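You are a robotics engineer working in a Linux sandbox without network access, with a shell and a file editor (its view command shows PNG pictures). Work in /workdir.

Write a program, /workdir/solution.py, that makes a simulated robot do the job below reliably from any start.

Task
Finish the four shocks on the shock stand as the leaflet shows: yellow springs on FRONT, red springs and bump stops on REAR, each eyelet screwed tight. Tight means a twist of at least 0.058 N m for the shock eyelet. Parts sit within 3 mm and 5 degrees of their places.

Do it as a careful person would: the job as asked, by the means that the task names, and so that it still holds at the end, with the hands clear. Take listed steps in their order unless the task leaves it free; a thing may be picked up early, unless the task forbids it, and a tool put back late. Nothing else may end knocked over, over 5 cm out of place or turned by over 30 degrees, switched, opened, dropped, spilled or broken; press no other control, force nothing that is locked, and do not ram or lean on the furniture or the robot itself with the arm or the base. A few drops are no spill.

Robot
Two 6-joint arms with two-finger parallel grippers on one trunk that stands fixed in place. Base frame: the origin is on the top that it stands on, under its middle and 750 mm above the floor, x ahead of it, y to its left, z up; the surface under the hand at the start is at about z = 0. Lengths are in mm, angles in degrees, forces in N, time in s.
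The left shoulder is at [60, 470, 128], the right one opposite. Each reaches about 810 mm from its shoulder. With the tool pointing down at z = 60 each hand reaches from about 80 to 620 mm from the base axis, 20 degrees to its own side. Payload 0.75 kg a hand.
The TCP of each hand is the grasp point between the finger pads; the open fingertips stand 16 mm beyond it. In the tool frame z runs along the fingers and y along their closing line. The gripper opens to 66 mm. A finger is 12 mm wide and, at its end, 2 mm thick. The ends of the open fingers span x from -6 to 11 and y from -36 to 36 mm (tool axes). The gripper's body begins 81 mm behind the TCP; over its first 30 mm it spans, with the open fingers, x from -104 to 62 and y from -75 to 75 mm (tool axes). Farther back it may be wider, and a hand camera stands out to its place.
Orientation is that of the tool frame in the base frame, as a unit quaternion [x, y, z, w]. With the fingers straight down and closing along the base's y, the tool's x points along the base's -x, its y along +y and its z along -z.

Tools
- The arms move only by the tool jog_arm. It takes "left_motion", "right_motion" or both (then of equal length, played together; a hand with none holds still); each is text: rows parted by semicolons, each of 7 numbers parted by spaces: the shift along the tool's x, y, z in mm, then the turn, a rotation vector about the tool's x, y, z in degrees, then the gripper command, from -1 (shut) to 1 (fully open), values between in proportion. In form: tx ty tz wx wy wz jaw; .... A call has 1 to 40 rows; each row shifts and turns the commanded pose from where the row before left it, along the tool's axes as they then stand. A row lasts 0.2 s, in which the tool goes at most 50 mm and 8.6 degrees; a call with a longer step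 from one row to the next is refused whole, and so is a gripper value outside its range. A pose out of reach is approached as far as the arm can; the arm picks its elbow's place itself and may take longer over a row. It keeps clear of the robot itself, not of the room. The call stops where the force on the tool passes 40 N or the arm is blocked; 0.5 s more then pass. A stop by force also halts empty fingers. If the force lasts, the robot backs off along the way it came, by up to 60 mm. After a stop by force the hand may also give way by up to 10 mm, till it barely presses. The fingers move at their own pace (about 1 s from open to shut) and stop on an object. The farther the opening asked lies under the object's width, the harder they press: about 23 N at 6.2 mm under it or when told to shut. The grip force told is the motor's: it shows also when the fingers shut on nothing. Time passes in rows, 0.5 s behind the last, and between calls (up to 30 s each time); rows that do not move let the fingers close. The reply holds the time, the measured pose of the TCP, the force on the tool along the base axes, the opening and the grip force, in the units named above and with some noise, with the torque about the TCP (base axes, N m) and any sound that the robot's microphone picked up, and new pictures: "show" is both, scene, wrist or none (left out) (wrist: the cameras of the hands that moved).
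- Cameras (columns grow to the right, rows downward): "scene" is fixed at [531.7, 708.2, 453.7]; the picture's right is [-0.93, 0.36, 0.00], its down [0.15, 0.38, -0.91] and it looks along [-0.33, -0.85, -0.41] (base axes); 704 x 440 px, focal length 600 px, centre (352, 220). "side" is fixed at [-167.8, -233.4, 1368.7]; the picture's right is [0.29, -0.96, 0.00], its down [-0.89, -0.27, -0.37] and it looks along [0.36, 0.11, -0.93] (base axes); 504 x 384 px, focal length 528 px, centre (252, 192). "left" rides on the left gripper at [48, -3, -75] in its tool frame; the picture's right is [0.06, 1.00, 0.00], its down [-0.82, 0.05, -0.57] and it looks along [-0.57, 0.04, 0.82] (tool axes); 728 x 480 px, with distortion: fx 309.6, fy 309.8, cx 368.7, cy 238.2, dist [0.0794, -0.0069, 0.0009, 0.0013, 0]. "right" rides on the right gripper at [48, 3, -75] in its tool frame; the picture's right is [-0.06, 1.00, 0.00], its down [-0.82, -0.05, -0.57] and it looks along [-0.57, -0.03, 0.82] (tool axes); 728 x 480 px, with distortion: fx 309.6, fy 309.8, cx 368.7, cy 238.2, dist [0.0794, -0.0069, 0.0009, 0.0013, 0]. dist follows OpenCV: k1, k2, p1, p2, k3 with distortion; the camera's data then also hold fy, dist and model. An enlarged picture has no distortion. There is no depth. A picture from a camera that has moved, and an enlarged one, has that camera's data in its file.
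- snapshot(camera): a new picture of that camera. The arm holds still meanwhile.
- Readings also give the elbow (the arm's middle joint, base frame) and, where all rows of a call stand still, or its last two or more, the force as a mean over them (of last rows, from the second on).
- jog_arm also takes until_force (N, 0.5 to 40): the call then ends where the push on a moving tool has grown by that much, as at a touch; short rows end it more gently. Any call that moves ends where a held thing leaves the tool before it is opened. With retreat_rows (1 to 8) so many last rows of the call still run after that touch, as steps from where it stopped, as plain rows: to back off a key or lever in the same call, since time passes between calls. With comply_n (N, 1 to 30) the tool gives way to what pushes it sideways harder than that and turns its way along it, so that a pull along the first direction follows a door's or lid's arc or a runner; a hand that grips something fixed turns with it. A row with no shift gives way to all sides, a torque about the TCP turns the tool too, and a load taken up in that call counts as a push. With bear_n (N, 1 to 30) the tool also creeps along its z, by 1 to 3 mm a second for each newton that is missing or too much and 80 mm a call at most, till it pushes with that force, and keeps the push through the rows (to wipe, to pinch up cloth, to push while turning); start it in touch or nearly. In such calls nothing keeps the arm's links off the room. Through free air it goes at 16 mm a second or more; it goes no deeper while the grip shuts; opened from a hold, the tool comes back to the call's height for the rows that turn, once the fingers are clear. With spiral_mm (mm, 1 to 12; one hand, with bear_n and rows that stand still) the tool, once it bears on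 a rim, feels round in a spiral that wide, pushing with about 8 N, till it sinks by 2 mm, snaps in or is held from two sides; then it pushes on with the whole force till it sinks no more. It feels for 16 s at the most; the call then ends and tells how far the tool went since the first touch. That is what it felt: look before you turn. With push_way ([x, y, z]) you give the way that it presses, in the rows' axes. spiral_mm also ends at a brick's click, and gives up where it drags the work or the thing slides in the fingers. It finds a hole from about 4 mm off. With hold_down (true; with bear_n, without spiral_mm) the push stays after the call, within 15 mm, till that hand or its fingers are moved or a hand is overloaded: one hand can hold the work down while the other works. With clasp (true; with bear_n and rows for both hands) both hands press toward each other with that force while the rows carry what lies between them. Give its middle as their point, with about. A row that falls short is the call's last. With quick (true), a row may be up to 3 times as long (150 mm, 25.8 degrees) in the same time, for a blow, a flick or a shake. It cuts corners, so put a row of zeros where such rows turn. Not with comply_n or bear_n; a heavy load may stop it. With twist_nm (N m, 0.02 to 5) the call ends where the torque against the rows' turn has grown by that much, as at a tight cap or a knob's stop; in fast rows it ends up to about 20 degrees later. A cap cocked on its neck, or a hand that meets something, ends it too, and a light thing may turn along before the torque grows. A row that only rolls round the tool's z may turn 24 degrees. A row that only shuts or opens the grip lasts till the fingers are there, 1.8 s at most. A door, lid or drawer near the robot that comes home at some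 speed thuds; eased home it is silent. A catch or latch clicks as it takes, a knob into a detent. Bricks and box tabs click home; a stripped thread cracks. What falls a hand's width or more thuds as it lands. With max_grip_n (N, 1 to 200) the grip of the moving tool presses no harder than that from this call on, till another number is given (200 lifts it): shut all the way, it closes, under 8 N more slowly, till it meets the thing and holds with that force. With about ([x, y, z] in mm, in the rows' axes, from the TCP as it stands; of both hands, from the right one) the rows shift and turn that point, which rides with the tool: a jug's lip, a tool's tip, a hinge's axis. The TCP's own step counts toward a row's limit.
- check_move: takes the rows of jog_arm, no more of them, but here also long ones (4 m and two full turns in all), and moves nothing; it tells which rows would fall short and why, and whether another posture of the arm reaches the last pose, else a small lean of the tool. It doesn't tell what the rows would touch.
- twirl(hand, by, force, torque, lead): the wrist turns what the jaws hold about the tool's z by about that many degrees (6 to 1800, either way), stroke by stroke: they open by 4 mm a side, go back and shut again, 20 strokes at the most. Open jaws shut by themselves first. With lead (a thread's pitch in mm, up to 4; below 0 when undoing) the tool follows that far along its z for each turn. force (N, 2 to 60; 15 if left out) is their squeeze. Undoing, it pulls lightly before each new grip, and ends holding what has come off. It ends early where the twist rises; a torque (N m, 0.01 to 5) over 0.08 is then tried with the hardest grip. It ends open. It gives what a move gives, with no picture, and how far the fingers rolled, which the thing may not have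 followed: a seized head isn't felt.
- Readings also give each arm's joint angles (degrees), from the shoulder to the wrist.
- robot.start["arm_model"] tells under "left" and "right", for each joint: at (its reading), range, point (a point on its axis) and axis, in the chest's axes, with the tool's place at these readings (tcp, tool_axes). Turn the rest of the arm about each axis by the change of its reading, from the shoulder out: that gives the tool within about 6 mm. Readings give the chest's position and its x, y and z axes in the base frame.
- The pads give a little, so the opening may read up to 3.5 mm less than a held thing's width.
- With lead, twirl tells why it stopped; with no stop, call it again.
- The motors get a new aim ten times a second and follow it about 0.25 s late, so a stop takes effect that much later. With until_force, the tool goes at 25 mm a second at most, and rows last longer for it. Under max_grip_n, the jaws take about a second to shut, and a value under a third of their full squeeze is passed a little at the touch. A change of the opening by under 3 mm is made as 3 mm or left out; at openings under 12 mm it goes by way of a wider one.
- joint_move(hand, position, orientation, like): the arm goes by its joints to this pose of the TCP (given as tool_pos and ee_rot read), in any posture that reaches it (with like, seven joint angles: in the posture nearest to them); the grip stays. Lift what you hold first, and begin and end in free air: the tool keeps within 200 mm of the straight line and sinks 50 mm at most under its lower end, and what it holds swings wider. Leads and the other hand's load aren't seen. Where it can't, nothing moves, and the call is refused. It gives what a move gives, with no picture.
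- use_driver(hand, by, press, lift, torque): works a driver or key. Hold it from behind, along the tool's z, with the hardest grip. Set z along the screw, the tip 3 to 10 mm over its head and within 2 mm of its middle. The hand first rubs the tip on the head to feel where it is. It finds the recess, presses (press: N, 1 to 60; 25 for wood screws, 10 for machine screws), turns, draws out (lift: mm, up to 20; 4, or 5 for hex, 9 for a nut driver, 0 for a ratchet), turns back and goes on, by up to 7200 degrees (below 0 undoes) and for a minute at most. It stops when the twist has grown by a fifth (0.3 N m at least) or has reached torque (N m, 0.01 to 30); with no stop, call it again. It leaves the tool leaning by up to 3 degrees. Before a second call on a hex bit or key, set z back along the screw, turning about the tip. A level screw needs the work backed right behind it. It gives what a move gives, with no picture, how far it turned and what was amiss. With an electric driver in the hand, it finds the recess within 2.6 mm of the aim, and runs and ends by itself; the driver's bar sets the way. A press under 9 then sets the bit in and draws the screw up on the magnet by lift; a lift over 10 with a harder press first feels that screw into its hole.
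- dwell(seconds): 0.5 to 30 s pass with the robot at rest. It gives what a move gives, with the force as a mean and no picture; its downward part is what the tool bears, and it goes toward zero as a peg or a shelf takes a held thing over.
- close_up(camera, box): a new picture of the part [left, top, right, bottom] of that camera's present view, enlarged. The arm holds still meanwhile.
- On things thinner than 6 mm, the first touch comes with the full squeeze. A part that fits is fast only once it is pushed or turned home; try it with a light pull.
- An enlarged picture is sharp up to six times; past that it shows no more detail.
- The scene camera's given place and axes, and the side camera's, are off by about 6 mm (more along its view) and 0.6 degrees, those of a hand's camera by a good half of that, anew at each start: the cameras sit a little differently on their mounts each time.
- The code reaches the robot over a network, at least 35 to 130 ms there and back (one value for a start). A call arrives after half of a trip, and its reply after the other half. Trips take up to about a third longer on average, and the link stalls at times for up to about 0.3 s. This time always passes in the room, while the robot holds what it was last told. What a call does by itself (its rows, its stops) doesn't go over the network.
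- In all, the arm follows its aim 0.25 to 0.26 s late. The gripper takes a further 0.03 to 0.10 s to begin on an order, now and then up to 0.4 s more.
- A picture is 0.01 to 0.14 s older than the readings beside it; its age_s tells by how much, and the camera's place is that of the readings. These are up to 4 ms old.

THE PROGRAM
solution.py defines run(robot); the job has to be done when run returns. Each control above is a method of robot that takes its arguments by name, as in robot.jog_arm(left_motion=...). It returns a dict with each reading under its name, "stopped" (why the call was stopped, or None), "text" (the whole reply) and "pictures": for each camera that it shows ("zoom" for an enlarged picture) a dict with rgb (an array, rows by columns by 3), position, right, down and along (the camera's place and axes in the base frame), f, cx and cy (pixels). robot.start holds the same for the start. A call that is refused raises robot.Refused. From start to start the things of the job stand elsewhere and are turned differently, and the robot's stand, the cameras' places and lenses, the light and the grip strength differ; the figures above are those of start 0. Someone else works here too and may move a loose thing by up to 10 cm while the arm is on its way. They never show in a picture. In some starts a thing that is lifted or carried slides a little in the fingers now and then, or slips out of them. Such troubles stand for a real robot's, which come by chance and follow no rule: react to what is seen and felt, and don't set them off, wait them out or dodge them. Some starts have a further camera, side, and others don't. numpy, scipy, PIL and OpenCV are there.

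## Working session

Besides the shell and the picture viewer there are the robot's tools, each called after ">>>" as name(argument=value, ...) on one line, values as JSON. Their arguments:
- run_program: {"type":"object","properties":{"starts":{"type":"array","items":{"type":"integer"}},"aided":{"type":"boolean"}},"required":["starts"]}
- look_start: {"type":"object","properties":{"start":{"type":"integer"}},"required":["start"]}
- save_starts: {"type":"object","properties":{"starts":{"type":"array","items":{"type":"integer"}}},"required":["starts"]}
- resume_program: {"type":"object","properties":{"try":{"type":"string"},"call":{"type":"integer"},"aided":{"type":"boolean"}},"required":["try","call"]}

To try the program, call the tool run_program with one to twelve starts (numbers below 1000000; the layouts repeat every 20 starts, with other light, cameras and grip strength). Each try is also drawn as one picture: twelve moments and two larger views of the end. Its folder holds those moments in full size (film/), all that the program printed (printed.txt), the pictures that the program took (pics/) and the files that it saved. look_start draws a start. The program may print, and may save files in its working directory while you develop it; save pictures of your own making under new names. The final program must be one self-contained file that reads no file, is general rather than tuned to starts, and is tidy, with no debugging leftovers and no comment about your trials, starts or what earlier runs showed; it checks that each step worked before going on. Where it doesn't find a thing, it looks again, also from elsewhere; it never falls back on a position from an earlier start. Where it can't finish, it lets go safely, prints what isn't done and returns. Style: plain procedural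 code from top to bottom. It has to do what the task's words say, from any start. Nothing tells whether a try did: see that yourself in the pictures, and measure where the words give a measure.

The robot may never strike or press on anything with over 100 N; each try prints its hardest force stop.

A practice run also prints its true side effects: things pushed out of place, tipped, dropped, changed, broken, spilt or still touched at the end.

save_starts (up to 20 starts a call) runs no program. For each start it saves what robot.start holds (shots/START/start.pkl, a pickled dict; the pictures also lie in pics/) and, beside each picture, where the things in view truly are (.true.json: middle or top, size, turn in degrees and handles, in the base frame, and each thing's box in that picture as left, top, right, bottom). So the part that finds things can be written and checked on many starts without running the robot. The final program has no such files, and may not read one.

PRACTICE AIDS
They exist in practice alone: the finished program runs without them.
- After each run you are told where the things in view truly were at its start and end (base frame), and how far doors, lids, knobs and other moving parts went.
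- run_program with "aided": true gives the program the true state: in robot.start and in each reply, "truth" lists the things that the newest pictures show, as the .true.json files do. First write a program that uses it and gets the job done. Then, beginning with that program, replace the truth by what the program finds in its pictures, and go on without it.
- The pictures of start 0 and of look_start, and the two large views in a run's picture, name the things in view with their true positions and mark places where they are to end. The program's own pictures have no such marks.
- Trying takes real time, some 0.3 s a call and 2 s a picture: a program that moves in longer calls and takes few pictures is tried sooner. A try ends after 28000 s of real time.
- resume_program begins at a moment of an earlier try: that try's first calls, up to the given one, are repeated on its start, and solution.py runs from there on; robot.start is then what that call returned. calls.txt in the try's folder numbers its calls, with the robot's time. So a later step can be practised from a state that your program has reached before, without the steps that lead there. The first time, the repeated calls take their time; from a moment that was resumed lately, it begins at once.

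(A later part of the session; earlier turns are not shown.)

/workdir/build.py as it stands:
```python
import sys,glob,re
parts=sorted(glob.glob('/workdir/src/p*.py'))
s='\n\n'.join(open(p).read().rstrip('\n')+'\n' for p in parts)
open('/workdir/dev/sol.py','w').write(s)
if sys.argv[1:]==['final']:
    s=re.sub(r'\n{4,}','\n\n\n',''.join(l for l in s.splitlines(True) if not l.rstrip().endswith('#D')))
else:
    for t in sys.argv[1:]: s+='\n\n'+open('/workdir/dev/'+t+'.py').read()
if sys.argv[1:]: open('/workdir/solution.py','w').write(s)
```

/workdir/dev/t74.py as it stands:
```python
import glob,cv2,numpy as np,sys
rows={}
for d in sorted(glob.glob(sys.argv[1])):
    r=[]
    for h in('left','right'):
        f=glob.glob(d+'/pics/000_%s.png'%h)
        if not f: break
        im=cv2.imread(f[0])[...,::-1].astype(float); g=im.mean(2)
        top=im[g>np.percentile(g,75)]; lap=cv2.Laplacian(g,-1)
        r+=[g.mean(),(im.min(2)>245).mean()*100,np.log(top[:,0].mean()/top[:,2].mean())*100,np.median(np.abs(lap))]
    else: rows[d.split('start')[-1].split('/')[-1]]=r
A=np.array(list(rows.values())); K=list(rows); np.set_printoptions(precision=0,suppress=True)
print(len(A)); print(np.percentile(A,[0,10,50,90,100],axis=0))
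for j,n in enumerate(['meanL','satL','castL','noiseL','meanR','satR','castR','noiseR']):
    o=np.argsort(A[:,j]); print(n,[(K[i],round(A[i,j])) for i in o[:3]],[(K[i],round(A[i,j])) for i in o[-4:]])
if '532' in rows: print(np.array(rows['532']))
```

>>> save_starts(starts=[800,801,802,803,804,805,806,807,808,809,810,811,812,813,814,815,816,817,818,819])

```text
shots/800: start.pkl, pics/000_scene.true.json, pics/000_right.true.json, pics/000_left.true.json, pics/000_side.true.json
shots/801: start.pkl, pics/000_scene.true.json, pics/000_right.true.json, pics/000_left.true.json, pics/000_side.true.json
shots/802: start.pkl, pics/000_scene.true.json, pics/000_right.true.json, pics/000_left.true.json, pics/000_side.true.json
shots/803: start.pkl, pics/000_scene.true.json, pics/000_right.true.json, pics/000_left.true.json, pics/000_side.true.json
shots/804: start.pkl, pics/000_scene.true.json, pics/000_right.true.json, pics/000_left.true.json, pics/000_side.true.json
shots/805: start.pkl, pics/000_scene.true.json, pics/000_right.true.json, pics/000_left.true.json, pics/000_side.true.json
shots/806: start.pkl, pics/000_scene.true.json, pics/000_right.true.json, pics/000_left.true.json, pics/000_side.true.json
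shots/807: start.pkl, pics/000_scene.true.json, pics/000_right.true.json, pics/000_left.true.json, pics/000_side.true.json
shots/808: start.pkl, pics/000_scene.true.json, pics/000_right.true.json, pics/000_left.true.json, pics/000_side.true.json
shots/809: start.pkl, pics/000_scene.true.json, pics/000_right.true.json, pics/000_left.true.json, pics/000_side.true.json
shots/810: start.pkl, pics/000_scene.true.json, pics/000_right.true.json, pics/000_left.true.json, pics/000_side.true.json
shots/811: start.pkl, pics/000_scene.true.json, pics/000_right.true.json, pics/000_left.true.json, pics/000_side.true.json
shots/812: start.pkl, pics/000_scene.true.json, pics/000_right.true.json, pics/000_left.true.json, pics/000_side.true.json
shots/813: start.pkl, pics/000_scene.true.json, pics/000_right.true.json, pics/000_left.true.json, pics/000_side.true.json
shots/814: start.pkl, pics/000_scene.true.json, pics/000_right.true.json, pics/000_left.true.json, pics/000_side.true.json
shots/815: start.pkl, pics/000_scene.true.json, pics/000_right.true.json, pics/000_left.true.json, pics/000_side.true.json
shots/816: start.pkl, pics/000_scene.true.json, pics/000_right.true.json, pics/000_left.true.json, pics/000_side.true.json
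shots/817: start.pkl, pics/000_scene.true.json, pics/000_right.true.json, pics/000_left.true.json, pics/000_side.true.json
shots/818: start.pkl, pics/000_scene.true.json, pics/000_right.true.json, pics/000_left.true.json, pics/000_side.true.json
shots/819: start.pkl, pics/000_scene.true.json, pics/000_right.true.json, pics/000_left.true.json, pics/000_side.true.json
```

>>> save_starts(starts=[820,821,822,823,824,825,826,827,828,829,830,831,832,833,834,835,836,837,838,839])

```text
shots/820: start.pkl, pics/000_scene.true.json, pics/000_right.true.json, pics/000_left.true.json, pics/000_side.true.json
shots/821: start.pkl, pics/000_scene.true.json, pics/000_right.true.json, pics/000_left.true.json, pics/000_side.true.json
shots/822: start.pkl, pics/000_scene.true.json, pics/000_right.true.json, pics/000_left.true.json, pics/000_side.true.json
shots/823: start.pkl, pics/000_scene.true.json, pics/000_right.true.json, pics/000_left.true.json, pics/000_side.true.json
shots/824: start.pkl, pics/000_scene.true.json, pics/000_right.true.json, pics/000_left.true.json, pics/000_side.true.json
shots/825: start.pkl, pics/000_scene.true.json, pics/000_right.true.json, pics/000_left.true.json, pics/000_side.true.json
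shots/826: start.pkl, pics/000_scene.true.json, pics/000_right.true.json, pics/000_left.true.json, pics/000_side.true.json
shots/827: start.pkl, pics/000_scene.true.json, pics/000_right.true.json, pics/000_left.true.json, pics/000_side.true.json
shots/828: start.pkl, pics/000_scene.true.json, pics/000_right.true.json, pics/000_left.true.json, pics/000_side.true.json
shots/829: start.pkl, pics/000_scene.true.json, pics/000_right.true.json, pics/000_left.true.json, pics/000_side.true.json
shots/830: start.pkl, pics/000_scene.true.json, pics/000_right.true.json, pics/000_left.true.json, pics/000_side.true.json
shots/831: start.pkl, pics/000_scene.true.json, pics/000_right.true.json, pics/000_left.true.json, pics/000_side.true.json
shots/832: start.pkl, pics/000_scene.true.json, pics/000_right.true.json, pics/000_left.true.json, pics/000_side.true.json
shots/833: start.pkl, pics/000_scene.true.json, pics/000_right.true.json, pics/000_left.true.json, pics/000_side.true.json
shots/834: start.pkl, pics/000_scene.true.json, pics/000_right.true.json, pics/000_left.true.json, pics/000_side.true.json
shots/835: start.pkl, pics/000_scene.true.json, pics/000_right.true.json, pics/000_left.true.json, pics/000_side.true.json
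shots/836: start.pkl, pics/000_scene.true.json, pics/000_right.true.json, pics/000_left.true.json, pics/000_side.true.json
shots/837: start.pkl, pics/000_scene.true.json, pics/000_right.true.json, pics/000_left.true.json, pics/000_side.true.json
shots/838: start.pkl, pics/000_scene.true.json, pics/000_right.true.json, pics/000_left.true.json, pics/000_side.true.json
shots/839: start.pkl, pics/000_scene.true.json, pics/000_right.true.json, pics/000_left.true.json, pics/000_side.true.json
```

>>> save_starts(starts=[840,841,842,843,844,845,846,847,848,849,850,851,852,853,854,855,856,857,858,859])

```text
shots/840: start.pkl, pics/000_scene.true.json, pics/000_right.true.json, pics/000_left.true.json, pics/000_side.true.json
shots/841: start.pkl, pics/000_scene.true.json, pics/000_right.true.json, pics/000_left.true.json, pics/000_side.true.json
shots/842: start.pkl, pics/000_scene.true.json, pics/000_right.true.json, pics/000_left.true.json, pics/000_side.true.json
shots/843: start.pkl, pics/000_scene.true.json, pics/000_right.true.json, pics/000_left.true.json, pics/000_side.true.json
shots/844: start.pkl, pics/000_scene.true.json, pics/000_right.true.json, pics/000_left.true.json, pics/000_side.true.json
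shots/845: start.pkl, pics/000_scene.true.json, pics/000_right.true.json, pics/000_left.true.json, pics/000_side.true.json
shots/846: start.pkl, pics/000_scene.true.json, pics/000_right.true.json, pics/000_left.true.json, pics/000_side.true.json
shots/847: start.pkl, pics/000_scene.true.json, pics/000_right.true.json, pics/000_left.true.json, pics/000_side.true.json
shots/848: start.pkl, pics/000_scene.true.json, pics/000_right.true.json, pics/000_left.true.json, pics/000_side.true.json
shots/849: start.pkl, pics/000_scene.true.json, pics/000_right.true.json, pics/000_left.true.json, pics/000_side.true.json
shots/850: start.pkl, pics/000_scene.true.json, pics/000_right.true.json, pics/000_left.true.json, pics/000_side.true.json
shots/851: start.pkl, pics/000_scene.true.json, pics/000_right.true.json, pics/000_left.true.json, pics/000_side.true.json
shots/852: start.pkl, pics/000_scene.true.json, pics/000_right.true.json, pics/000_left.true.json, pics/000_side.true.json
shots/853: start.pkl, pics/000_scene.true.json, pics/000_right.true.json, pics/000_left.true.json, pics/000_side.true.json
shots/854: start.pkl, pics/000_scene.true.json, pics/000_right.true.json, pics/000_left.true.json, pics/000_side.true.json
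shots/855: start.pkl, pics/000_scene.true.json, pics/000_right.true.json, pics/000_left.true.json, pics/000_side.true.json
shots/856: start.pkl, pics/000_scene.true.json, pics/000_right.true.json, pics/000_left.true.json, pics/000_side.true.json
shots/857: start.pkl, pics/000_scene.true.json, pics/000_right.true.json, pics/000_left.true.json, pics/000_side.true.json
shots/858: start.pkl, pics/000_scene.true.json, pics/000_right.true.json, pics/000_left.true.json, pics/000_side.true.json
shots/859: start.pkl, pics/000_scene.true.json, pics/000_right.true.json, pics/000_left.true.json, pics/000_side.true.json
```

>>> save_starts(starts=[860,861,862,863,864,865,866,867,868,869,870,871,872,873,874,875,876,877,878,879])

```text
shots/860: start.pkl, pics/000_scene.true.json, pics/000_right.true.json, pics/000_left.true.json, pics/000_side.true.json
shots/861: start.pkl, pics/000_scene.true.json, pics/000_right.true.json, pics/000_left.true.json, pics/000_side.true.json
shots/862: start.pkl, pics/000_scene.true.json, pics/000_right.true.json, pics/000_left.true.json, pics/000_side.true.json
shots/863: start.pkl, pics/000_scene.true.json, pics/000_right.true.json, pics/000_left.true.json, pics/000_side.true.json
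shots/864: start.pkl, pics/000_scene.true.json, pics/000_right.true.json, pics/000_left.true.json, pics/000_side.true.json
shots/865: start.pkl, pics/000_scene.true.json, pics/000_right.true.json, pics/000_left.true.json, pics/000_side.true.json
shots/866: start.pkl, pics/000_scene.true.json, pics/000_right.true.json, pics/000_left.true.json, pics/000_side.true.json
shots/867: start.pkl, pics/000_scene.true.json, pics/000_right.true.json, pics/000_left.true.json, pics/000_side.true.json
shots/868: start.pkl, pics/000_scene.true.json, pics/000_right.true.json, pics/000_left.true.json, pics/000_side.true.json
shots/869: start.pkl, pics/000_scene.true.json, pics/000_right.true.json, pics/000_left.true.json, pics/000_side.true.json
shots/870: start.pkl, pics/000_scene.true.json, pics/000_right.true.json, pics/000_left.true.json, pics/000_side.true.json
shots/871: start.pkl, pics/000_scene.true.json, pics/000_right.true.json, pics/000_left.true.json, pics/000_side.true.json
shots/872: start.pkl, pics/000_scene.true.json, pics/000_right.true.json, pics/000_left.true.json, pics/000_side.true.json
shots/873: start.pkl, pics/000_scene.true.json, pics/000_right.true.json, pics/000_left.true.json, pics/000_side.true.json
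shots/874: start.pkl, pics/000_scene.true.json, pics/000_right.true.json, pics/000_left.true.json, pics/000_side.true.json
shots/875: start.pkl, pics/000_scene.true.json, pics/000_right.true.json, pics/000_left.true.json, pics/000_side.true.json
shots/876: start.pkl, pics/000_scene.true.json, pics/000_right.true.json, pics/000_left.true.json, pics/000_side.true.json
shots/877: start.pkl, pics/000_scene.true.json, pics/000_right.true.json, pics/000_left.true.json, pics/000_side.true.json
shots/878: start.pkl, pics/000_scene.true.json, pics/000_right.true.json, pics/000_left.true.json, pics/000_side.true.json
shots/879: start.pkl, pics/000_scene.true.json, pics/000_right.true.json, pics/000_left.true.json, pics/000_side.true.json
```

>>> save_starts(starts=[880,881,882,883,884,885,886,887,888,889,890,891,892,893,894,895,896,897,898,899])

```text
shots/880: start.pkl, pics/000_scene.true.json, pics/000_right.true.json, pics/000_left.true.json, pics/000_side.true.json
shots/881: start.pkl, pics/000_scene.true.json, pics/000_right.true.json, pics/000_left.true.json, pics/000_side.true.json
shots/882: start.pkl, pics/000_scene.true.json, pics/000_right.true.json, pics/000_left.true.json, pics/000_side.true.json
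shots/883: start.pkl, pics/000_scene.true.json, pics/000_right.true.json, pics/000_left.true.json, pics/000_side.true.json
shots/884: start.pkl, pics/000_scene.true.json, pics/000_right.true.json, pics/000_left.true.json, pics/000_side.true.json
shots/885: start.pkl, pics/000_scene.true.json, pics/000_right.true.json, pics/000_left.true.json, pics/000_side.true.json
shots/886: start.pkl, pics/000_scene.true.json, pics/000_right.true.json, pics/000_left.true.json, pics/000_side.true.json
shots/887: start.pkl, pics/000_scene.true.json, pics/000_right.true.json, pics/000_left.true.json, pics/000_side.true.json
shots/888: start.pkl, pics/000_scene.true.json, pics/000_right.true.json, pics/000_left.true.json, pics/000_side.true.json
shots/889: start.pkl, pics/000_scene.true.json, pics/000_right.true.json, pics/000_left.true.json, pics/000_side.true.json
shots/890: start.pkl, pics/000_scene.true.json, pics/000_right.true.json, pics/000_left.true.json, pics/000_side.true.json
shots/891: start.pkl, pics/000_scene.true.json, pics/000_right.true.json, pics/000_left.true.json, pics/000_side.true.json
shots/892: start.pkl, pics/000_scene.true.json, pics/000_right.true.json, pics/000_left.true.json, pics/000_side.true.json
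shots/893: start.pkl, pics/000_scene.true.json, pics/000_right.true.json, pics/000_left.true.json, pics/000_side.true.json
shots/894: start.pkl, pics/000_scene.true.json, pics/000_right.true.json, pics/000_left.true.json, pics/000_side.true.json
shots/895: start.pkl, pics/000_scene.true.json, pics/000_right.true.json, pics/000_left.true.json, pics/000_side.true.json
shots/896: start.pkl, pics/000_scene.true.json, pics/000_right.true.json, pics/000_left.true.json, pics/000_side.true.json
shots/897: start.pkl, pics/000_scene.true.json, pics/000_right.true.json, pics/000_left.true.json, pics/000_side.true.json
shots/898: start.pkl, pics/000_scene.true.json, pics/000_right.true.json, pics/000_left.true.json, pics/000_side.true.json
shots/899: start.pkl, pics/000_scene.true.json, pics/000_right.true.json, pics/000_left.true.json, pics/000_side.true.json
```

```bash
cd /workdir && sed -i 's/o\[:3\]/o[:5]/; s/o\[-4:\]/o[-7:]/' dev/t74.py && python3 dev/t74.py '/workdir/shots/8[0-9][0-9]'
```

```text
100
[[ 83.   0. -13.   2.  90.   0. -17.   2.]
 [105.   0.  -8.   2.  99.   0. -10.   2.]
 [118.   0.  -2.   3. 114.   0.  -4.   3.]
 [133.   2.   6.   5. 131.   8.   4.   5.]
 [140.   9.  17.   6. 148.  12.   9.   6.]]
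meanL [('868', 83), ('838', 96), ('892', 98), ('882', 100), ('826', 101)] [('801', 134), ('869', 134), ('898', 135), ('828', 136), ('884', 137), ('813', 140), ('866', 140)]
satL [('802', 0), ('804', 0), ('805', 0), ('809', 0), ('815', 0)] [('828', 4), ('847', 6), ('866', 7), ('813', 7), ('898', 8), ('801', 9), ('811', 9)]
castL [('878', -13), ('817', -12), ('899', -11), ('843', -11), ('840', -10)] [('857', 8), ('832', 8), ('839', 12), ('826', 12), ('810', 13), ('827', 17), ('833', 17)]
noiseL [('892', 2), ('820', 2), ('856', 2), ('845', 2), ('894', 2)] [('822', 6), ('829', 6), ('819', 6), ('891', 6), ('825', 6), ('861', 6), ('889', 6)]
meanR [('876', 90), ('852', 92), ('829', 92), ('895', 93), ('809', 95)] [('840', 138), ('844', 139), ('842', 140), ('824', 143), ('892', 145), ('807', 146), ('846', 148)]
satR [('813', 0), ('814', 0), ('809', 0), ('829', 0), ('827', 0)] [('840', 8), ('828', 8), ('892', 9), ('844', 10), ('842', 10), ('824', 10), ('846', 12)]
castR [('851', -17), ('819', -15), ('854', -13), ('885', -12), ('817', -11)] [('864', 6), ('879', 6), ('810', 6), ('829', 6), ('833', 7), ('890', 9), ('822', 9)]
noiseR [('866', 2), ('805', 2), ('881', 2), ('818', 2), ('852', 2)] [('876', 5), ('855', 6), ('849', 6), ('844', 6), ('882', 6), ('899', 6), ('869', 6)]
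```

```bash
cd /workdir && python3 build.py hooks r8 && cp -r src v/src_044; python3 -c "
import os; os.chdir('/tmp/x_start501')
g={}; exec(open('/workdir/solution.py').read(),g); print('ok')"
```

```text
ok
```

>>> run_program(starts=[846,807,892,824,842,813,801,868,827,833,876,532])

```text
start 846: the program ran to its end; ended at 2041 s after 997 calls; force stops 0; side effects: none; picture: runs/049_start846/film.png
truly, at the start (base frame, mm): preload collar middle [189.0, 288.0, 5.0], turned 58.0 degrees; short spring middle [430.0, 193.0, 47.0], turned -90.0 degrees; spring cup middle [264.0, 62.0, 22.0], turned -107.0 degrees; preload collar middle [336.0, -179.0, 21.0], turned -21.0 degrees; short spring middle [413.0, -198.0, 47.0], turned 57.0 degrees; spring cup middle [288.0, -377.0, 6.0], turned 11.0 degrees; preload collar middle [266.0, -80.0, 21.0], turned 56.0 degrees; long spring middle [430.0, 135.0, 54.0], turned -90.0 degrees; spring cup middle [285.0, -32.0, 22.0], turned 7.0 degrees; preload collar middle [201.0, -295.0, 13.0], turned 171.0 degrees; long spring middle [430.0, -243.0, 54.0], turned -90.0 degrees; spring cup middle [465.0, -371.0, 6.0], turned -124.0 degrees; bump stop middle [430.0, -301.0, 22.0], turned -90.0 degrees; shock eyelet middle [270.0, 251.0, 30.0], turned -90.0 degrees; shock eyelet middle [254.0, -318.0, 21.0], turned 180.0 degrees; shock eyelet middle [350.0, 251.0, 30.0], turned -90.0 degrees
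truly, at the end (base frame, mm): preload collar middle [351.0, 59.0, 50.0], turned 178.0 degrees; short spring middle [351.0, 60.0, 86.0], turned -76.0 degrees; spring cup middle [350.0, 59.0, 120.0], turned -30.0 degrees; preload collar middle [351.0, -53.0, 50.0], turned 110.0 degrees; short spring middle [351.0, 3.0, 86.0], turned 13.0 degrees; spring cup middle [351.0, -109.0, 134.0], turned 161.0 degrees; preload collar middle [351.0, 3.0, 50.0], turned 13.0 degrees; long spring middle [351.0, -52.0, 93.0], turned -61.0 degrees; spring cup middle [351.0, 3.0, 120.0], turned 95.0 degrees; bump stop middle [350.0, -53.0, 108.0], turned -81.0 degrees; preload collar middle [351.0, -109.0, 50.0], turned 93.0 degrees; long spring middle [351.0, -109.0, 93.0], turned -76.0 degrees; spring cup middle [351.0, -53.0, 134.0], turned 23.0 degrees; bump stop middle [351.0, -108.0, 108.0], turned -70.0 degrees; shock eyelet middle [351.0, 3.0, 140.0], turned -91.0 degrees; shock eyelet middle [351.0, -109.0, 154.0], turned 90.0 degrees
Mishap: the cup is no longer where it was.
The eyelet of the outer REAR shock is tight at 0.13 N m.
The eyelet of the inner REAR shock is tight at 0.16 N m.
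The eyelet of the inner FRONT shock is tight at 0.15 N m.
The eyelet of the outer FRONT shock is tight at 0.12 N m.
All four shocks are finished.

start 807: the program ran to its end; ended at 1918 s after 954 calls; force stops 0; side effects: none; picture: runs/049_start807/film.png
truly, at the start (base frame, mm): preload collar middle [227.0, 97.0, 21.0], turned 24.0 degrees; short spring middle [430.0, 165.0, 47.0], turned -93.0 degrees; spring cup middle [410.0, -59.0, 22.0], turned -171.0 degrees; preload collar middle [359.0, -376.0, 21.0], turned -129.0 degrees; short spring middle [430.0, -235.0, 47.0], turned -90.0 degrees; spring cup middle [221.0, -334.0, 22.0], turned 108.0 degrees; preload collar middle [199.0, 149.0, 12.0], turned 104.0 degrees; long spring middle [416.0, 67.0, 54.0], turned -40.0 degrees; spring cup middle [344.0, 98.0, 22.0], turned -94.0 degrees; bump stop middle [430.0, 201.0, 22.0], turned -90.0 degrees; preload collar middle [502.0, -327.0, 12.0], turned -132.0 degrees; long spring middle [430.0, -293.0, 54.0], turned -90.0 degrees; spring cup middle [202.0, -267.0, 12.0], turned -39.0 degrees; bump stop middle [430.0, -351.0, 22.0], turned -90.0 degrees; shock eyelet middle [270.0, 201.0, 30.0], turned -90.0 degrees; shock eyelet middle [270.0, -351.0, 30.0], turned -90.0 degrees
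truly, at the end (base frame, mm): preload collar middle [351.0, -47.0, 50.0], turned 105.0 degrees; short spring middle [351.0, 10.0, 86.0], turned -64.0 degrees; spring cup middle [350.0, -46.0, 120.0], turned 95.0 degrees; preload collar middle [351.0, -158.0, 50.0], turned 172.0 degrees; short spring middle [351.0, -46.0, 86.0], turned -122.0 degrees; spring cup middle [350.0, -158.0, 134.0], turned -103.0 degrees; preload collar middle [351.0, 10.0, 50.0], turned -163.0 degrees; long spring middle [351.0, -102.0, 93.0], turned -15.0 degrees; spring cup middle [351.0, 10.0, 120.0], turned -110.0 degrees; bump stop middle [351.0, -102.0, 108.0], turned -59.0 degrees; preload collar middle [351.0, -102.0, 50.0], turned -139.0 degrees; long spring middle [351.0, -158.0, 93.0], turned -76.0 degrees; spring cup middle [350.0, -102.0, 134.0], turned -120.0 degrees; bump stop middle [351.0, -158.0, 108.0], turned -68.0 degrees; shock eyelet middle [351.0, 10.0, 140.0], turned -89.0 degrees; shock eyelet middle [350.0, -158.0, 154.0], turned -89.0 degrees
The eyelet of the outer REAR shock is tight at 0.16 N m.
The eyelet of the inner REAR shock is tight at 0.15 N m.
The eyelet of the inner FRONT shock is tight at 0.14 N m.
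The eyelet of the outer FRONT shock is tight at 0.16 N m.
All four shocks are finished.

start 892: the program ran to its end; ended at 1804 s after 925 calls; force stops 0; side effects: none; picture: runs/049_start892/film.png
truly, at the start (base frame, mm): preload collar middle [180.0, 80.0, 5.0], turned 39.0 degrees; short spring middle [430.0, 143.0, 47.0], turned -90.0 degrees; spring cup middle [199.0, 186.0, 10.0], turned 24.0 degrees; preload collar middle [171.0, -346.0, 5.0], turned 45.0 degrees; short spring middle [430.0, -235.0, 47.0], turned -90.0 degrees; spring cup middle [415.0, -409.0, 6.0], turned -74.0 degrees; preload collar middle [190.0, 243.0, 5.0], turned 8.0 degrees; long spring middle [415.0, 101.0, 54.0], turned 52.0 degrees; spring cup middle [479.0, 71.0, 22.0], turned 24.0 degrees; bump stop middle [430.0, 201.0, 22.0], turned -90.0 degrees; preload collar middle [486.0, -350.0, 21.0], turned 28.0 degrees; long spring middle [430.0, -293.0, 54.0], turned -90.0 degrees; spring cup middle [347.0, -243.0, 22.0], turned 157.0 degrees; shock eyelet middle [270.0, 201.0, 30.0], turned -90.0 degrees; shock eyelet middle [257.0, -368.0, 21.0], turned 106.0 degrees; shock eyelet middle [350.0, 201.0, 30.0], turned -90.0 degrees
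truly, at the end (base frame, mm): preload collar middle [350.0, -46.0, 50.0], turned -170.0 degrees; short spring middle [350.0, 9.0, 86.0], turned -31.0 degrees; spring cup middle [350.0, 9.0, 120.0], turned 124.0 degrees; preload collar middle [350.0, -103.0, 50.0], turned -135.0 degrees; short spring middle [351.0, -47.0, 86.0], turned 149.0 degrees; spring cup middle [351.0, -159.0, 134.0], turned 74.0 degrees; preload collar middle [350.0, 9.0, 50.0], turned 159.0 degrees; long spring middle [351.0, -103.0, 93.0], turned 66.0 degrees; spring cup middle [350.0, -47.0, 120.0], turned -4.0 degrees; bump stop middle [350.0, -103.0, 108.0], turned -42.0 degrees; preload collar middle [350.0, -158.0, 50.0], turned 59.0 degrees; long spring middle [351.0, -159.0, 93.0], turned -75.0 degrees; spring cup middle [351.0, -103.0, 134.0], turned -85.0 degrees; bump stop middle [351.0, -159.0, 108.0], turned 136.0 degrees; shock eyelet middle [350.0, 9.0, 140.0], turned -90.0 degrees; shock eyelet middle [350.0, -159.0, 154.0], turned -88.0 degrees
The eyelet of the outer REAR shock is tight at 0.14 N m.
The eyelet of the inner REAR shock is tight at 0.16 N m.
The eyelet of the inner FRONT shock is tight at 0.12 N m.
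The eyelet of the outer FRONT shock is tight at 0.13 N m.
All four shocks are finished.

start 824: the program ran to its end; ended at 1921 s after 972 calls; force stops 0; side effects: none; picture: runs/049_start824/film.png
truly, at the start (base frame, mm): preload collar middle [193.0, 261.0, 5.0], turned -114.0 degrees; short spring middle [439.0, 263.0, 47.0], turned 60.0 degrees; spring cup middle [419.0, 366.0, 6.0], turned 81.0 degrees; preload collar middle [530.0, -239.0, 5.0], turned -170.0 degrees; short spring middle [430.0, -135.0, 47.0], turned -90.0 degrees; spring cup middle [381.0, -337.0, 6.0], turned -8.0 degrees; preload collar middle [198.0, 334.0, 12.0], turned -98.0 degrees; long spring middle [430.0, 185.0, 54.0], turned -90.0 degrees; spring cup middle [237.0, 129.0, 22.0], turned -113.0 degrees; bump stop middle [430.0, 301.0, 22.0], turned -90.0 degrees; preload collar middle [507.0, -289.0, 5.0], turned -24.0 degrees; long spring middle [430.0, -193.0, 54.0], turned -90.0 degrees; spring cup middle [305.0, -223.0, 22.0], turned -155.0 degrees; bump stop middle [450.0, -262.0, 22.0], turned -87.0 degrees; shock eyelet middle [270.0, 301.0, 30.0], turned -90.0 degrees; shock eyelet middle [266.0, -264.0, 21.0], turned 31.0 degrees
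truly, at the end (base frame, mm): preload collar middle [350.0, 53.0, 50.0], turned 6.0 degrees; short spring middle [350.0, 109.0, 86.0], turned 44.0 degrees; spring cup middle [350.0, 109.0, 120.0], turned -67.0 degrees; preload collar middle [349.0, -3.0, 50.0], turned -108.0 degrees; short spring middle [349.0, 53.0, 86.0], turned -92.0 degrees; spring cup middle [349.0, -59.0, 134.0], turned 141.0 degrees; preload collar middle [350.0, 109.0, 50.0], turned -106.0 degrees; long spring middle [349.0, -3.0, 93.0], turned -121.0 degrees; spring cup middle [349.0, 53.0, 120.0], turned -86.0 degrees; preload collar middle [349.0, -59.0, 50.0], turned -97.0 degrees; long spring middle [349.0, -59.0, 93.0], turned -61.0 degrees; spring cup middle [349.0, -3.0, 134.0], turned -142.0 degrees; bump stop middle [349.0, -58.0, 108.0], turned -24.0 degrees; shock eyelet middle [349.0, 54.0, 140.0], turned -90.0 degrees; shock eyelet middle [349.0, -58.0, 154.0], turned -90.0 degrees; shock eyelet middle [350.0, 110.0, 140.0], turned -96.0 degrees
The eyelet of the outer REAR shock is tight at 0.15 N m.
The eyelet of the inner REAR shock is tight at 0.13 N m.
The eyelet of the inner FRONT shock is tight at 0.14 N m.
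The eyelet of the outer FRONT shock is tight at 0.16 N m.
All four shocks are finished.

start 842: the program ran to its end; ended at 2041 s after 991 calls; force stops 0; side effects: none; picture: runs/049_start842/film.png
truly, at the start (base frame, mm): preload collar middle [212.0, 250.0, 5.0], turned -68.0 degrees; short spring middle [430.0, 143.0, 47.0], turned -90.0 degrees; spring cup middle [282.0, -174.0, 22.0], turned -98.0 degrees; preload collar middle [434.0, -425.0, 5.0], turned 14.0 degrees; short spring middle [417.0, -253.0, 47.0], turned 87.0 degrees; spring cup middle [323.0, -290.0, 22.0], turned 38.0 degrees; preload collar middle [171.0, 147.0, 5.0], turned 130.0 degrees; long spring middle [430.0, 85.0, 54.0], turned -90.0 degrees; spring cup middle [480.0, 36.0, 22.0], turned 87.0 degrees; bump stop middle [430.0, 201.0, 22.0], turned -90.0 degrees; preload collar middle [242.0, -266.0, 21.0], turned -172.0 degrees; long spring middle [430.0, -293.0, 54.0], turned -90.0 degrees; spring cup middle [501.0, -353.0, 10.0], turned 19.0 degrees; bump stop middle [430.0, -351.0, 22.0], turned -90.0 degrees; shock eyelet middle [270.0, 201.0, 30.0], turned -90.0 degrees; shock eyelet middle [270.0, -351.0, 30.0], turned -90.0 degrees
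truly, at the end (base frame, mm): preload collar middle [351.0, 9.0, 50.0], turned 141.0 degrees; short spring middle [351.0, 9.0, 86.0], turned -91.0 degrees; spring cup middle [351.0, -47.0, 120.0], turned 158.0 degrees; preload collar middle [351.0, -159.0, 50.0], turned 149.0 degrees; short spring middle [351.0, -47.0, 86.0], turned 161.0 degrees; spring cup middle [351.0, -103.0, 134.0], turned -82.0 degrees; preload collar middle [351.0, -47.0, 50.0], turned -79.0 degrees; long spring middle [351.0, -103.0, 93.0], turned -61.0 degrees; spring cup middle [351.0, 9.0, 120.0], turned 99.0 degrees; bump stop middle [351.0, -103.0, 108.0], turned -52.0 degrees; preload collar middle [351.0, -103.0, 50.0], turned 157.0 degrees; long spring middle [351.0, -159.0, 93.0], turned -76.0 degrees; spring cup middle [351.0, -159.0, 134.0], turned 91.0 degrees; bump stop middle [351.0, -159.0, 108.0], turned -112.0 degrees; shock eyelet middle [351.0, -47.0, 140.0], turned -87.0 degrees; shock eyelet middle [351.0, -159.0, 154.0], turned 78.0 degrees
Mishap: the collar is no longer where it was.
The eyelet of the outer REAR shock is tight at 0.17 N m.
The eyelet of the inner REAR shock is tight at 0.12 N m.
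The eyelet of the inner FRONT shock is tight at 0.17 N m.
The eyelet of the outer FRONT shock is tight at 0.17 N m.
All four shocks are finished.

start 813: the program ran to its end; ended at 2076 s after 1026 calls; force stops 0; side effects: none; picture: runs/049_start813/film.png
truly, at the start (base frame, mm): preload collar middle [442.0, 113.0, 21.0], turned 71.0 degrees; short spring middle [430.0, 243.0, 47.0], turned -90.0 degrees; spring cup middle [201.0, 150.0, 13.0], turned 96.0 degrees; preload collar middle [201.0, -185.0, 13.0], turned 25.0 degrees; short spring middle [430.0, -135.0, 47.0], turned -90.0 degrees; spring cup middle [477.0, -237.0, 22.0], turned 64.0 degrees; preload collar middle [195.0, 40.0, 5.0], turned -107.0 degrees; long spring middle [430.0, 185.0, 54.0], turned -90.0 degrees; spring cup middle [419.0, -65.0, 22.0], turned -15.0 degrees; bump stop middle [430.0, 301.0, 22.0], turned -90.0 degrees; preload collar middle [323.0, -349.0, 5.0], turned -159.0 degrees; long spring middle [430.0, -193.0, 54.0], turned -90.0 degrees; spring cup middle [256.0, -322.0, 6.0], turned 90.0 degrees; bump stop middle [430.0, -251.0, 22.0], turned -90.0 degrees; shock eyelet middle [270.0, 301.0, 30.0], turned -90.0 degrees; shock eyelet middle [277.0, -270.0, 21.0], turned 54.0 degrees
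truly, at the end (base frame, mm): preload collar middle [350.0, 109.0, 50.0], turned 31.0 degrees; short spring middle [350.0, 110.0, 86.0], turned -1.0 degrees; spring cup middle [350.0, 110.0, 120.0], turned -168.0 degrees; preload collar middle [350.0, -2.0, 50.0], turned -150.0 degrees; short spring middle [350.0, 54.0, 86.0], turned -91.0 degrees; spring cup middle [350.0, -3.0, 134.0], turned 92.0 degrees; preload collar middle [350.0, 54.0, 50.0], turned 13.0 degrees; long spring middle [350.0, -3.0, 93.0], turned -121.0 degrees; spring cup middle [350.0, 53.0, 120.0], turned -63.0 degrees; preload collar middle [351.0, -58.0, 50.0], turned -12.0 degrees; long spring middle [350.0, -58.0, 93.0], turned -61.0 degrees; spring cup middle [350.0, -58.0, 134.0], turned -123.0 degrees; bump stop middle [350.0, -58.0, 108.0], turned -59.0 degrees; shock eyelet middle [350.0, 53.0, 140.0], turned -90.0 degrees; shock eyelet middle [350.0, -59.0, 154.0], turned -97.0 degrees; shock eyelet middle [350.0, 109.0, 140.0], turned -89.0 degrees
Mishap: the collar is no longer where it was.
The eyelet of the outer REAR shock is tight at 0.10 N m.
The eyelet of the inner REAR shock is tight at 0.11 N m.
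The eyelet of the inner FRONT shock is tight at 0.13 N m.
The eyelet of the outer FRONT shock is tight at 0.11 N m.
All four shocks are finished.

start 801: the program ran to its end; ended at 1859 s after 948 calls; force stops 0; side effects: none; picture: runs/049_start801/film.png
truly, at the start (base frame, mm): preload collar middle [231.0, 224.0, 21.0], turned 145.0 degrees; short spring middle [430.0, 243.0, 47.0], turned -90.0 degrees; spring cup middle [237.0, -43.0, 22.0], turned -75.0 degrees; preload collar middle [286.0, -170.0, 21.0], turned 25.0 degrees; short spring middle [430.0, -135.0, 47.0], turned -90.0 degrees; spring cup middle [177.0, -112.0, 6.0], turned 143.0 degrees; preload collar middle [221.0, 45.0, 21.0], turned 100.0 degrees; long spring middle [408.0, 190.0, 54.0], turned -179.0 degrees; spring cup middle [253.0, 120.0, 22.0], turned 106.0 degrees; bump stop middle [430.0, 301.0, 22.0], turned -90.0 degrees; preload collar middle [207.0, -300.0, 5.0], turned -68.0 degrees; long spring middle [415.0, -176.0, 54.0], turned 122.0 degrees; spring cup middle [322.0, -282.0, 22.0], turned 21.0 degrees; shock eyelet middle [291.0, 306.0, 21.0], turned 30.0 degrees; shock eyelet middle [270.0, -251.0, 30.0], turned -90.0 degrees; shock eyelet middle [350.0, 301.0, 30.0], turned -90.0 degrees
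truly, at the end (base frame, mm): preload collar middle [351.0, 109.0, 50.0], turned 158.0 degrees; short spring middle [351.0, 109.0, 86.0], turned -106.0 degrees; spring cup middle [351.0, 53.0, 120.0], turned -107.0 degrees; preload collar middle [351.0, -3.0, 50.0], turned 23.0 degrees; short spring middle [351.0, 53.0, 86.0], turned 59.0 degrees; spring cup middle [350.0, -3.0, 134.0], turned 22.0 degrees; preload collar middle [350.0, 53.0, 50.0], turned 98.0 degrees; long spring middle [350.0, -3.0, 93.0], turned 135.0 degrees; spring cup middle [351.0, 109.0, 120.0], turned -163.0 degrees; bump stop middle [350.0, -3.0, 108.0], turned -79.0 degrees; preload collar middle [350.0, -59.0, 50.0], turned 79.0 degrees; long spring middle [350.0, -59.0, 93.0], turned 135.0 degrees; spring cup middle [350.0, -59.0, 134.0], turned 18.0 degrees; bump stop middle [350.0, -59.0, 108.0], turned -68.0 degrees; shock eyelet middle [351.0, 109.0, 140.0], turned 93.0 degrees; shock eyelet middle [350.0, -59.0, 154.0], turned -89.0 degrees
The eyelet of the outer REAR shock is tight at 0.15 N m.
The eyelet of the inner REAR shock is tight at 0.14 N m.
The eyelet of the inner FRONT shock is tight at 0.14 N m.
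The eyelet of the outer FRONT shock is tight at 0.11 N m.
All four shocks are finished.

start 868: the program ran to its end; ended at 1794 s after 948 calls; force stops 0; side effects: none; picture: runs/049_start868/film.png
truly, at the start (base frame, mm): preload collar middle [180.0, 263.0, 5.0], turned -38.0 degrees; short spring middle [426.0, 266.0, 47.0], turned 61.0 degrees; spring cup middle [418.0, 34.0, 22.0], turned -77.0 degrees; preload collar middle [234.0, -342.0, 5.0], turned 155.0 degrees; short spring middle [430.0, -135.0, 47.0], turned -90.0 degrees; spring cup middle [470.0, -279.0, 22.0], turned -117.0 degrees; preload collar middle [425.0, 93.0, 21.0], turned 4.0 degrees; long spring middle [430.0, 185.0, 54.0], turned -90.0 degrees; spring cup middle [479.0, 177.0, 22.0], turned -109.0 degrees; bump stop middle [430.0, 301.0, 22.0], turned -90.0 degrees; preload collar middle [202.0, -113.0, 13.0], turned -90.0 degrees; long spring middle [430.0, -193.0, 54.0], turned -90.0 degrees; spring cup middle [314.0, -323.0, 6.0], turned -98.0 degrees; bump stop middle [430.0, -251.0, 22.0], turned -90.0 degrees; shock eyelet middle [270.0, 301.0, 30.0], turned -90.0 degrees; shock eyelet middle [270.0, -251.0, 30.0], turned -90.0 degrees
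truly, at the end (base frame, mm): preload collar middle [351.0, 109.0, 50.0], turned 81.0 degrees; short spring middle [351.0, 108.0, 86.0], turned 75.0 degrees; spring cup middle [350.0, 53.0, 120.0], turned -2.0 degrees; preload collar middle [350.0, -59.0, 50.0], turned -43.0 degrees; short spring middle [350.0, 52.0, 86.0], turned -91.0 degrees; spring cup middle [350.0, -3.0, 134.0], turned -57.0 degrees; preload collar middle [350.0, 53.0, 50.0], turned -88.0 degrees; long spring middle [351.0, -3.0, 93.0], turned -138.0 degrees; spring cup middle [350.0, 109.0, 120.0], turned -95.0 degrees; preload collar middle [350.0, -3.0, 50.0], turned 132.0 degrees; long spring middle [350.0, -59.0, 93.0], turned -77.0 degrees; spring cup middle [350.0, -59.0, 134.0], turned 52.0 degrees; bump stop middle [350.0, -59.0, 108.0], turned -97.0 degrees; shock eyelet middle [350.0, 53.0, 140.0], turned -88.0 degrees; shock eyelet middle [350.0, -59.0, 154.0], turned -90.0 degrees; shock eyelet middle [351.0, 109.0, 140.0], turned -90.0 degrees
The eyelet of the outer REAR shock is tight at 0.14 N m.
The eyelet of the inner REAR shock is tight at 0.12 N m.
The eyelet of the inner FRONT shock is tight at 0.15 N m.
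The eyelet of the outer FRONT shock is tight at 0.15 N m.
All four shocks are finished.

start 827: the program ran to its end; ended at 1775 s after 929 calls; force stops 0; side effects: none; picture: runs/049_start827/film.png
truly, at the start (base frame, mm): preload collar middle [227.0, 97.0, 21.0], turned 24.0 degrees; short spring middle [430.0, 165.0, 47.0], turned -93.0 degrees; spring cup middle [410.0, -59.0, 22.0], turned -171.0 degrees; preload collar middle [359.0, -376.0, 21.0], turned -129.0 degrees; short spring middle [430.0, -235.0, 47.0], turned -90.0 degrees; spring cup middle [221.0, -334.0, 22.0], turned 108.0 degrees; preload collar middle [199.0, 149.0, 12.0], turned 104.0 degrees; long spring middle [416.0, 67.0, 54.0], turned -40.0 degrees; spring cup middle [344.0, 98.0, 22.0], turned -94.0 degrees; bump stop middle [430.0, 201.0, 22.0], turned -90.0 degrees; preload collar middle [502.0, -327.0, 12.0], turned -132.0 degrees; long spring middle [430.0, -293.0, 54.0], turned -90.0 degrees; spring cup middle [202.0, -267.0, 12.0], turned -39.0 degrees; bump stop middle [430.0, -351.0, 22.0], turned -90.0 degrees; shock eyelet middle [270.0, 201.0, 30.0], turned -90.0 degrees; shock eyelet middle [270.0, -351.0, 30.0], turned -90.0 degrees
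truly, at the end (base frame, mm): preload collar middle [351.0, -46.0, 50.0], turned 100.0 degrees; short spring middle [351.0, 10.0, 86.0], turned -65.0 degrees; spring cup middle [350.0, -46.0, 120.0], turned 93.0 degrees; preload collar middle [351.0, -158.0, 50.0], turned -142.0 degrees; short spring middle [351.0, -45.0, 86.0], turned -121.0 degrees; spring cup middle [350.0, -158.0, 134.0], turned 0.0 degrees; preload collar middle [350.0, 10.0, 50.0], turned -163.0 degrees; long spring middle [350.0, -101.0, 93.0], turned -11.0 degrees; spring cup middle [351.0, 10.0, 120.0], turned -110.0 degrees; bump stop middle [351.0, -102.0, 108.0], turned -60.0 degrees; preload collar middle [350.0, -102.0, 50.0], turned -136.0 degrees; long spring middle [350.0, -159.0, 93.0], turned -76.0 degrees; spring cup middle [350.0, -102.0, 134.0], turned -122.0 degrees; bump stop middle [351.0, -158.0, 108.0], turned -69.0 degrees; shock eyelet middle [350.0, -46.0, 140.0], turned -104.0 degrees; shock eyelet middle [350.0, -158.0, 154.0], turned -106.0 degrees
The eyelet of the outer REAR shock is tight at 0.09 N m.
The eyelet of the inner REAR shock is tight at 0.12 N m.
The eyelet of the inner FRONT shock is tight at 0.13 N m.
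The eyelet of the outer FRONT shock is tight at 0.11 N m.
All four shocks are finished.

start 833: the program ran to its end; ended at 1887 s after 947 calls; force stops 0; side effects: none; picture: runs/049_start833/film.png
truly, at the start (base frame, mm): preload collar middle [442.0, 113.0, 21.0], turned 71.0 degrees; short spring middle [430.0, 243.0, 47.0], turned -90.0 degrees; spring cup middle [201.0, 150.0, 13.0], turned 96.0 degrees; preload collar middle [201.0, -185.0, 13.0], turned 25.0 degrees; short spring middle [430.0, -135.0, 47.0], turned -90.0 degrees; spring cup middle [477.0, -237.0, 22.0], turned 64.0 degrees; preload collar middle [195.0, 40.0, 5.0], turned -107.0 degrees; long spring middle [430.0, 185.0, 54.0], turned -90.0 degrees; spring cup middle [419.0, -65.0, 22.0], turned -15.0 degrees; bump stop middle [430.0, 301.0, 22.0], turned -90.0 degrees; preload collar middle [323.0, -349.0, 5.0], turned -159.0 degrees; long spring middle [430.0, -193.0, 54.0], turned -90.0 degrees; spring cup middle [256.0, -322.0, 6.0], turned 90.0 degrees; bump stop middle [430.0, -251.0, 22.0], turned -90.0 degrees; shock eyelet middle [270.0, 301.0, 30.0], turned -90.0 degrees; shock eyelet middle [277.0, -270.0, 21.0], turned 54.0 degrees
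truly, at the end (base frame, mm): preload collar middle [351.0, 109.0, 50.0], turned 55.0 degrees; short spring middle [351.0, 109.0, 86.0], turned -76.0 degrees; spring cup middle [351.0, 109.0, 120.0], turned 178.0 degrees; preload collar middle [350.0, -2.0, 50.0], turned -149.0 degrees; short spring middle [350.0, 54.0, 86.0], turned -92.0 degrees; spring cup middle [350.0, -2.0, 134.0], turned 92.0 degrees; preload collar middle [351.0, 53.0, 50.0], turned 13.0 degrees; long spring middle [350.0, -3.0, 93.0], turned -121.0 degrees; spring cup middle [351.0, 54.0, 120.0], turned -64.0 degrees; bump stop middle [351.0, -2.0, 108.0], turned -83.0 degrees; preload collar middle [351.0, -58.0, 50.0], turned 3.0 degrees; long spring middle [350.0, -59.0, 93.0], turned -62.0 degrees; spring cup middle [350.0, -58.0, 134.0], turned -123.0 degrees; bump stop middle [351.0, -59.0, 108.0], turned -53.0 degrees; shock eyelet middle [351.0, 109.0, 140.0], turned -89.0 degrees; shock eyelet middle [350.0, -59.0, 154.0], turned -91.0 degrees
The eyelet of the outer REAR shock is tight at 0.11 N m.
The eyelet of the inner REAR shock is tight at 0.17 N m.
The eyelet of the inner FRONT shock is tight at 0.11 N m.
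The eyelet of the outer FRONT shock is tight at 0.11 N m.
All four shocks are finished.

start 876: the program ran to its end; ended at 1859 s after 945 calls; force stops 0; side effects: none; picture: runs/049_start876/film.png
truly, at the start (base frame, mm): preload collar middle [217.0, 20.0, 21.0], turned -133.0 degrees; short spring middle [429.0, 266.0, 47.0], turned -19.0 degrees; spring cup middle [236.0, 364.0, 6.0], turned -47.0 degrees; preload collar middle [237.0, -189.0, 21.0], turned -170.0 degrees; short spring middle [411.0, -151.0, 47.0], turned 119.0 degrees; spring cup middle [169.0, -269.0, 6.0], turned -92.0 degrees; preload collar middle [234.0, 173.0, 21.0], turned -108.0 degrees; long spring middle [430.0, 185.0, 54.0], turned -90.0 degrees; spring cup middle [274.0, -21.0, 22.0], turned -75.0 degrees; bump stop middle [430.0, 301.0, 22.0], turned -90.0 degrees; preload collar middle [280.0, -296.0, 12.0], turned 36.0 degrees; long spring middle [430.0, -193.0, 54.0], turned -90.0 degrees; spring cup middle [385.0, -337.0, 6.0], turned 143.0 degrees; bump stop middle [430.0, -251.0, 22.0], turned -90.0 degrees; shock eyelet middle [270.0, 301.0, 30.0], turned -90.0 degrees; shock eyelet middle [270.0, -251.0, 30.0], turned -90.0 degrees
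truly, at the end (base frame, mm): preload collar middle [351.0, 53.0, 50.0], turned -148.0 degrees; short spring middle [351.0, 109.0, 86.0], turned 25.0 degrees; spring cup middle [351.0, 109.0, 120.0], turned 161.0 degrees; preload collar middle [351.0, -3.0, 50.0], turned -169.0 degrees; short spring middle [351.0, 53.0, 86.0], turned -153.0 degrees; spring cup middle [351.0, -3.0, 134.0], turned 51.0 degrees; preload collar middle [351.0, 109.0, 50.0], turned -91.0 degrees; long spring middle [351.0, -3.0, 93.0], turned -121.0 degrees; spring cup middle [351.0, 53.0, 120.0], turned 60.0 degrees; bump stop middle [351.0, -3.0, 108.0], turned -56.0 degrees; preload collar middle [351.0, -59.0, 50.0], turned -121.0 degrees; long spring middle [351.0, -58.0, 93.0], turned -76.0 degrees; spring cup middle [351.0, -59.0, 134.0], turned -69.0 degrees; bump stop middle [351.0, -59.0, 108.0], turned -102.0 degrees; shock eyelet middle [351.0, 53.0, 140.0], turned -88.0 degrees; shock eyelet middle [351.0, -59.0, 154.0], turned -88.0 degrees
The eyelet of the outer REAR shock is tight at 0.14 N m.
The eyelet of the inner REAR shock is tight at 0.14 N m.
The eyelet of the inner FRONT shock is tight at 0.16 N m.
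The eyelet of the outer FRONT shock is tight at 0.19 N m.
All four shocks are finished.

start 532: the program ran to its end; ended at 1809 s after 935 calls; force stops 0; side effects: none; picture: runs/049_start532/film.png
truly, at the start (base frame, mm): preload collar middle [180.0, 80.0, 5.0], turned 39.0 degrees; short spring middle [430.0, 143.0, 47.0], turned -90.0 degrees; spring cup middle [199.0, 186.0, 10.0], turned 24.0 degrees; preload collar middle [171.0, -346.0, 5.0], turned 45.0 degrees; short spring middle [430.0, -235.0, 47.0], turned -90.0 degrees; spring cup middle [415.0, -409.0, 6.0], turned -74.0 degrees; preload collar middle [190.0, 243.0, 5.0], turned 8.0 degrees; long spring middle [415.0, 101.0, 54.0], turned 52.0 degrees; spring cup middle [479.0, 71.0, 22.0], turned 24.0 degrees; bump stop middle [430.0, 201.0, 22.0], turned -90.0 degrees; preload collar middle [486.0, -350.0, 21.0], turned 28.0 degrees; long spring middle [430.0, -293.0, 54.0], turned -90.0 degrees; spring cup middle [347.0, -243.0, 22.0], turned 157.0 degrees; bump stop middle [421.0, -360.0, 22.0], turned 135.0 degrees; shock eyelet middle [270.0, 201.0, 30.0], turned -90.0 degrees; shock eyelet middle [256.0, -368.0, 21.0], turned 106.0 degrees
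truly, at the end (base frame, mm): preload collar middle [350.0, -47.0, 50.0], turned -170.0 degrees; short spring middle [350.0, 9.0, 86.0], turned -32.0 degrees; spring cup middle [350.0, 9.0, 120.0], turned 121.0 degrees; preload collar middle [350.0, -103.0, 50.0], turned -137.0 degrees; short spring middle [351.0, -47.0, 86.0], turned -91.0 degrees; spring cup middle [350.0, -159.0, 134.0], turned 67.0 degrees; preload collar middle [350.0, 9.0, 50.0], turned 129.0 degrees; long spring middle [350.0, -103.0, 93.0], turned 53.0 degrees; spring cup middle [350.0, -47.0, 120.0], turned -21.0 degrees; bump stop middle [350.0, -103.0, 108.0], turned -36.0 degrees; preload collar middle [351.0, -159.0, 50.0], turned 61.0 degrees; long spring middle [351.0, -160.0, 93.0], turned -76.0 degrees; spring cup middle [350.0, -103.0, 134.0], turned -84.0 degrees; bump stop middle [350.0, -159.0, 108.0], turned 116.0 degrees; shock eyelet middle [350.0, -47.0, 140.0], turned -90.0 degrees; shock eyelet middle [351.0, -159.0, 154.0], turned -104.0 degrees
Mishap: practice slip.
Mishap: practice slip.
Mishap: practice slip.
Mishap: practice slip.
The eyelet of the outer REAR shock is tight at 0.14 N m.
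The eyelet of the inner REAR shock is tight at 0.14 N m.
The eyelet of the inner FRONT shock is tight at 0.11 N m.
The eyelet of the outer FRONT shock is tight at 0.11 N m.
All four shocks are finished.
```

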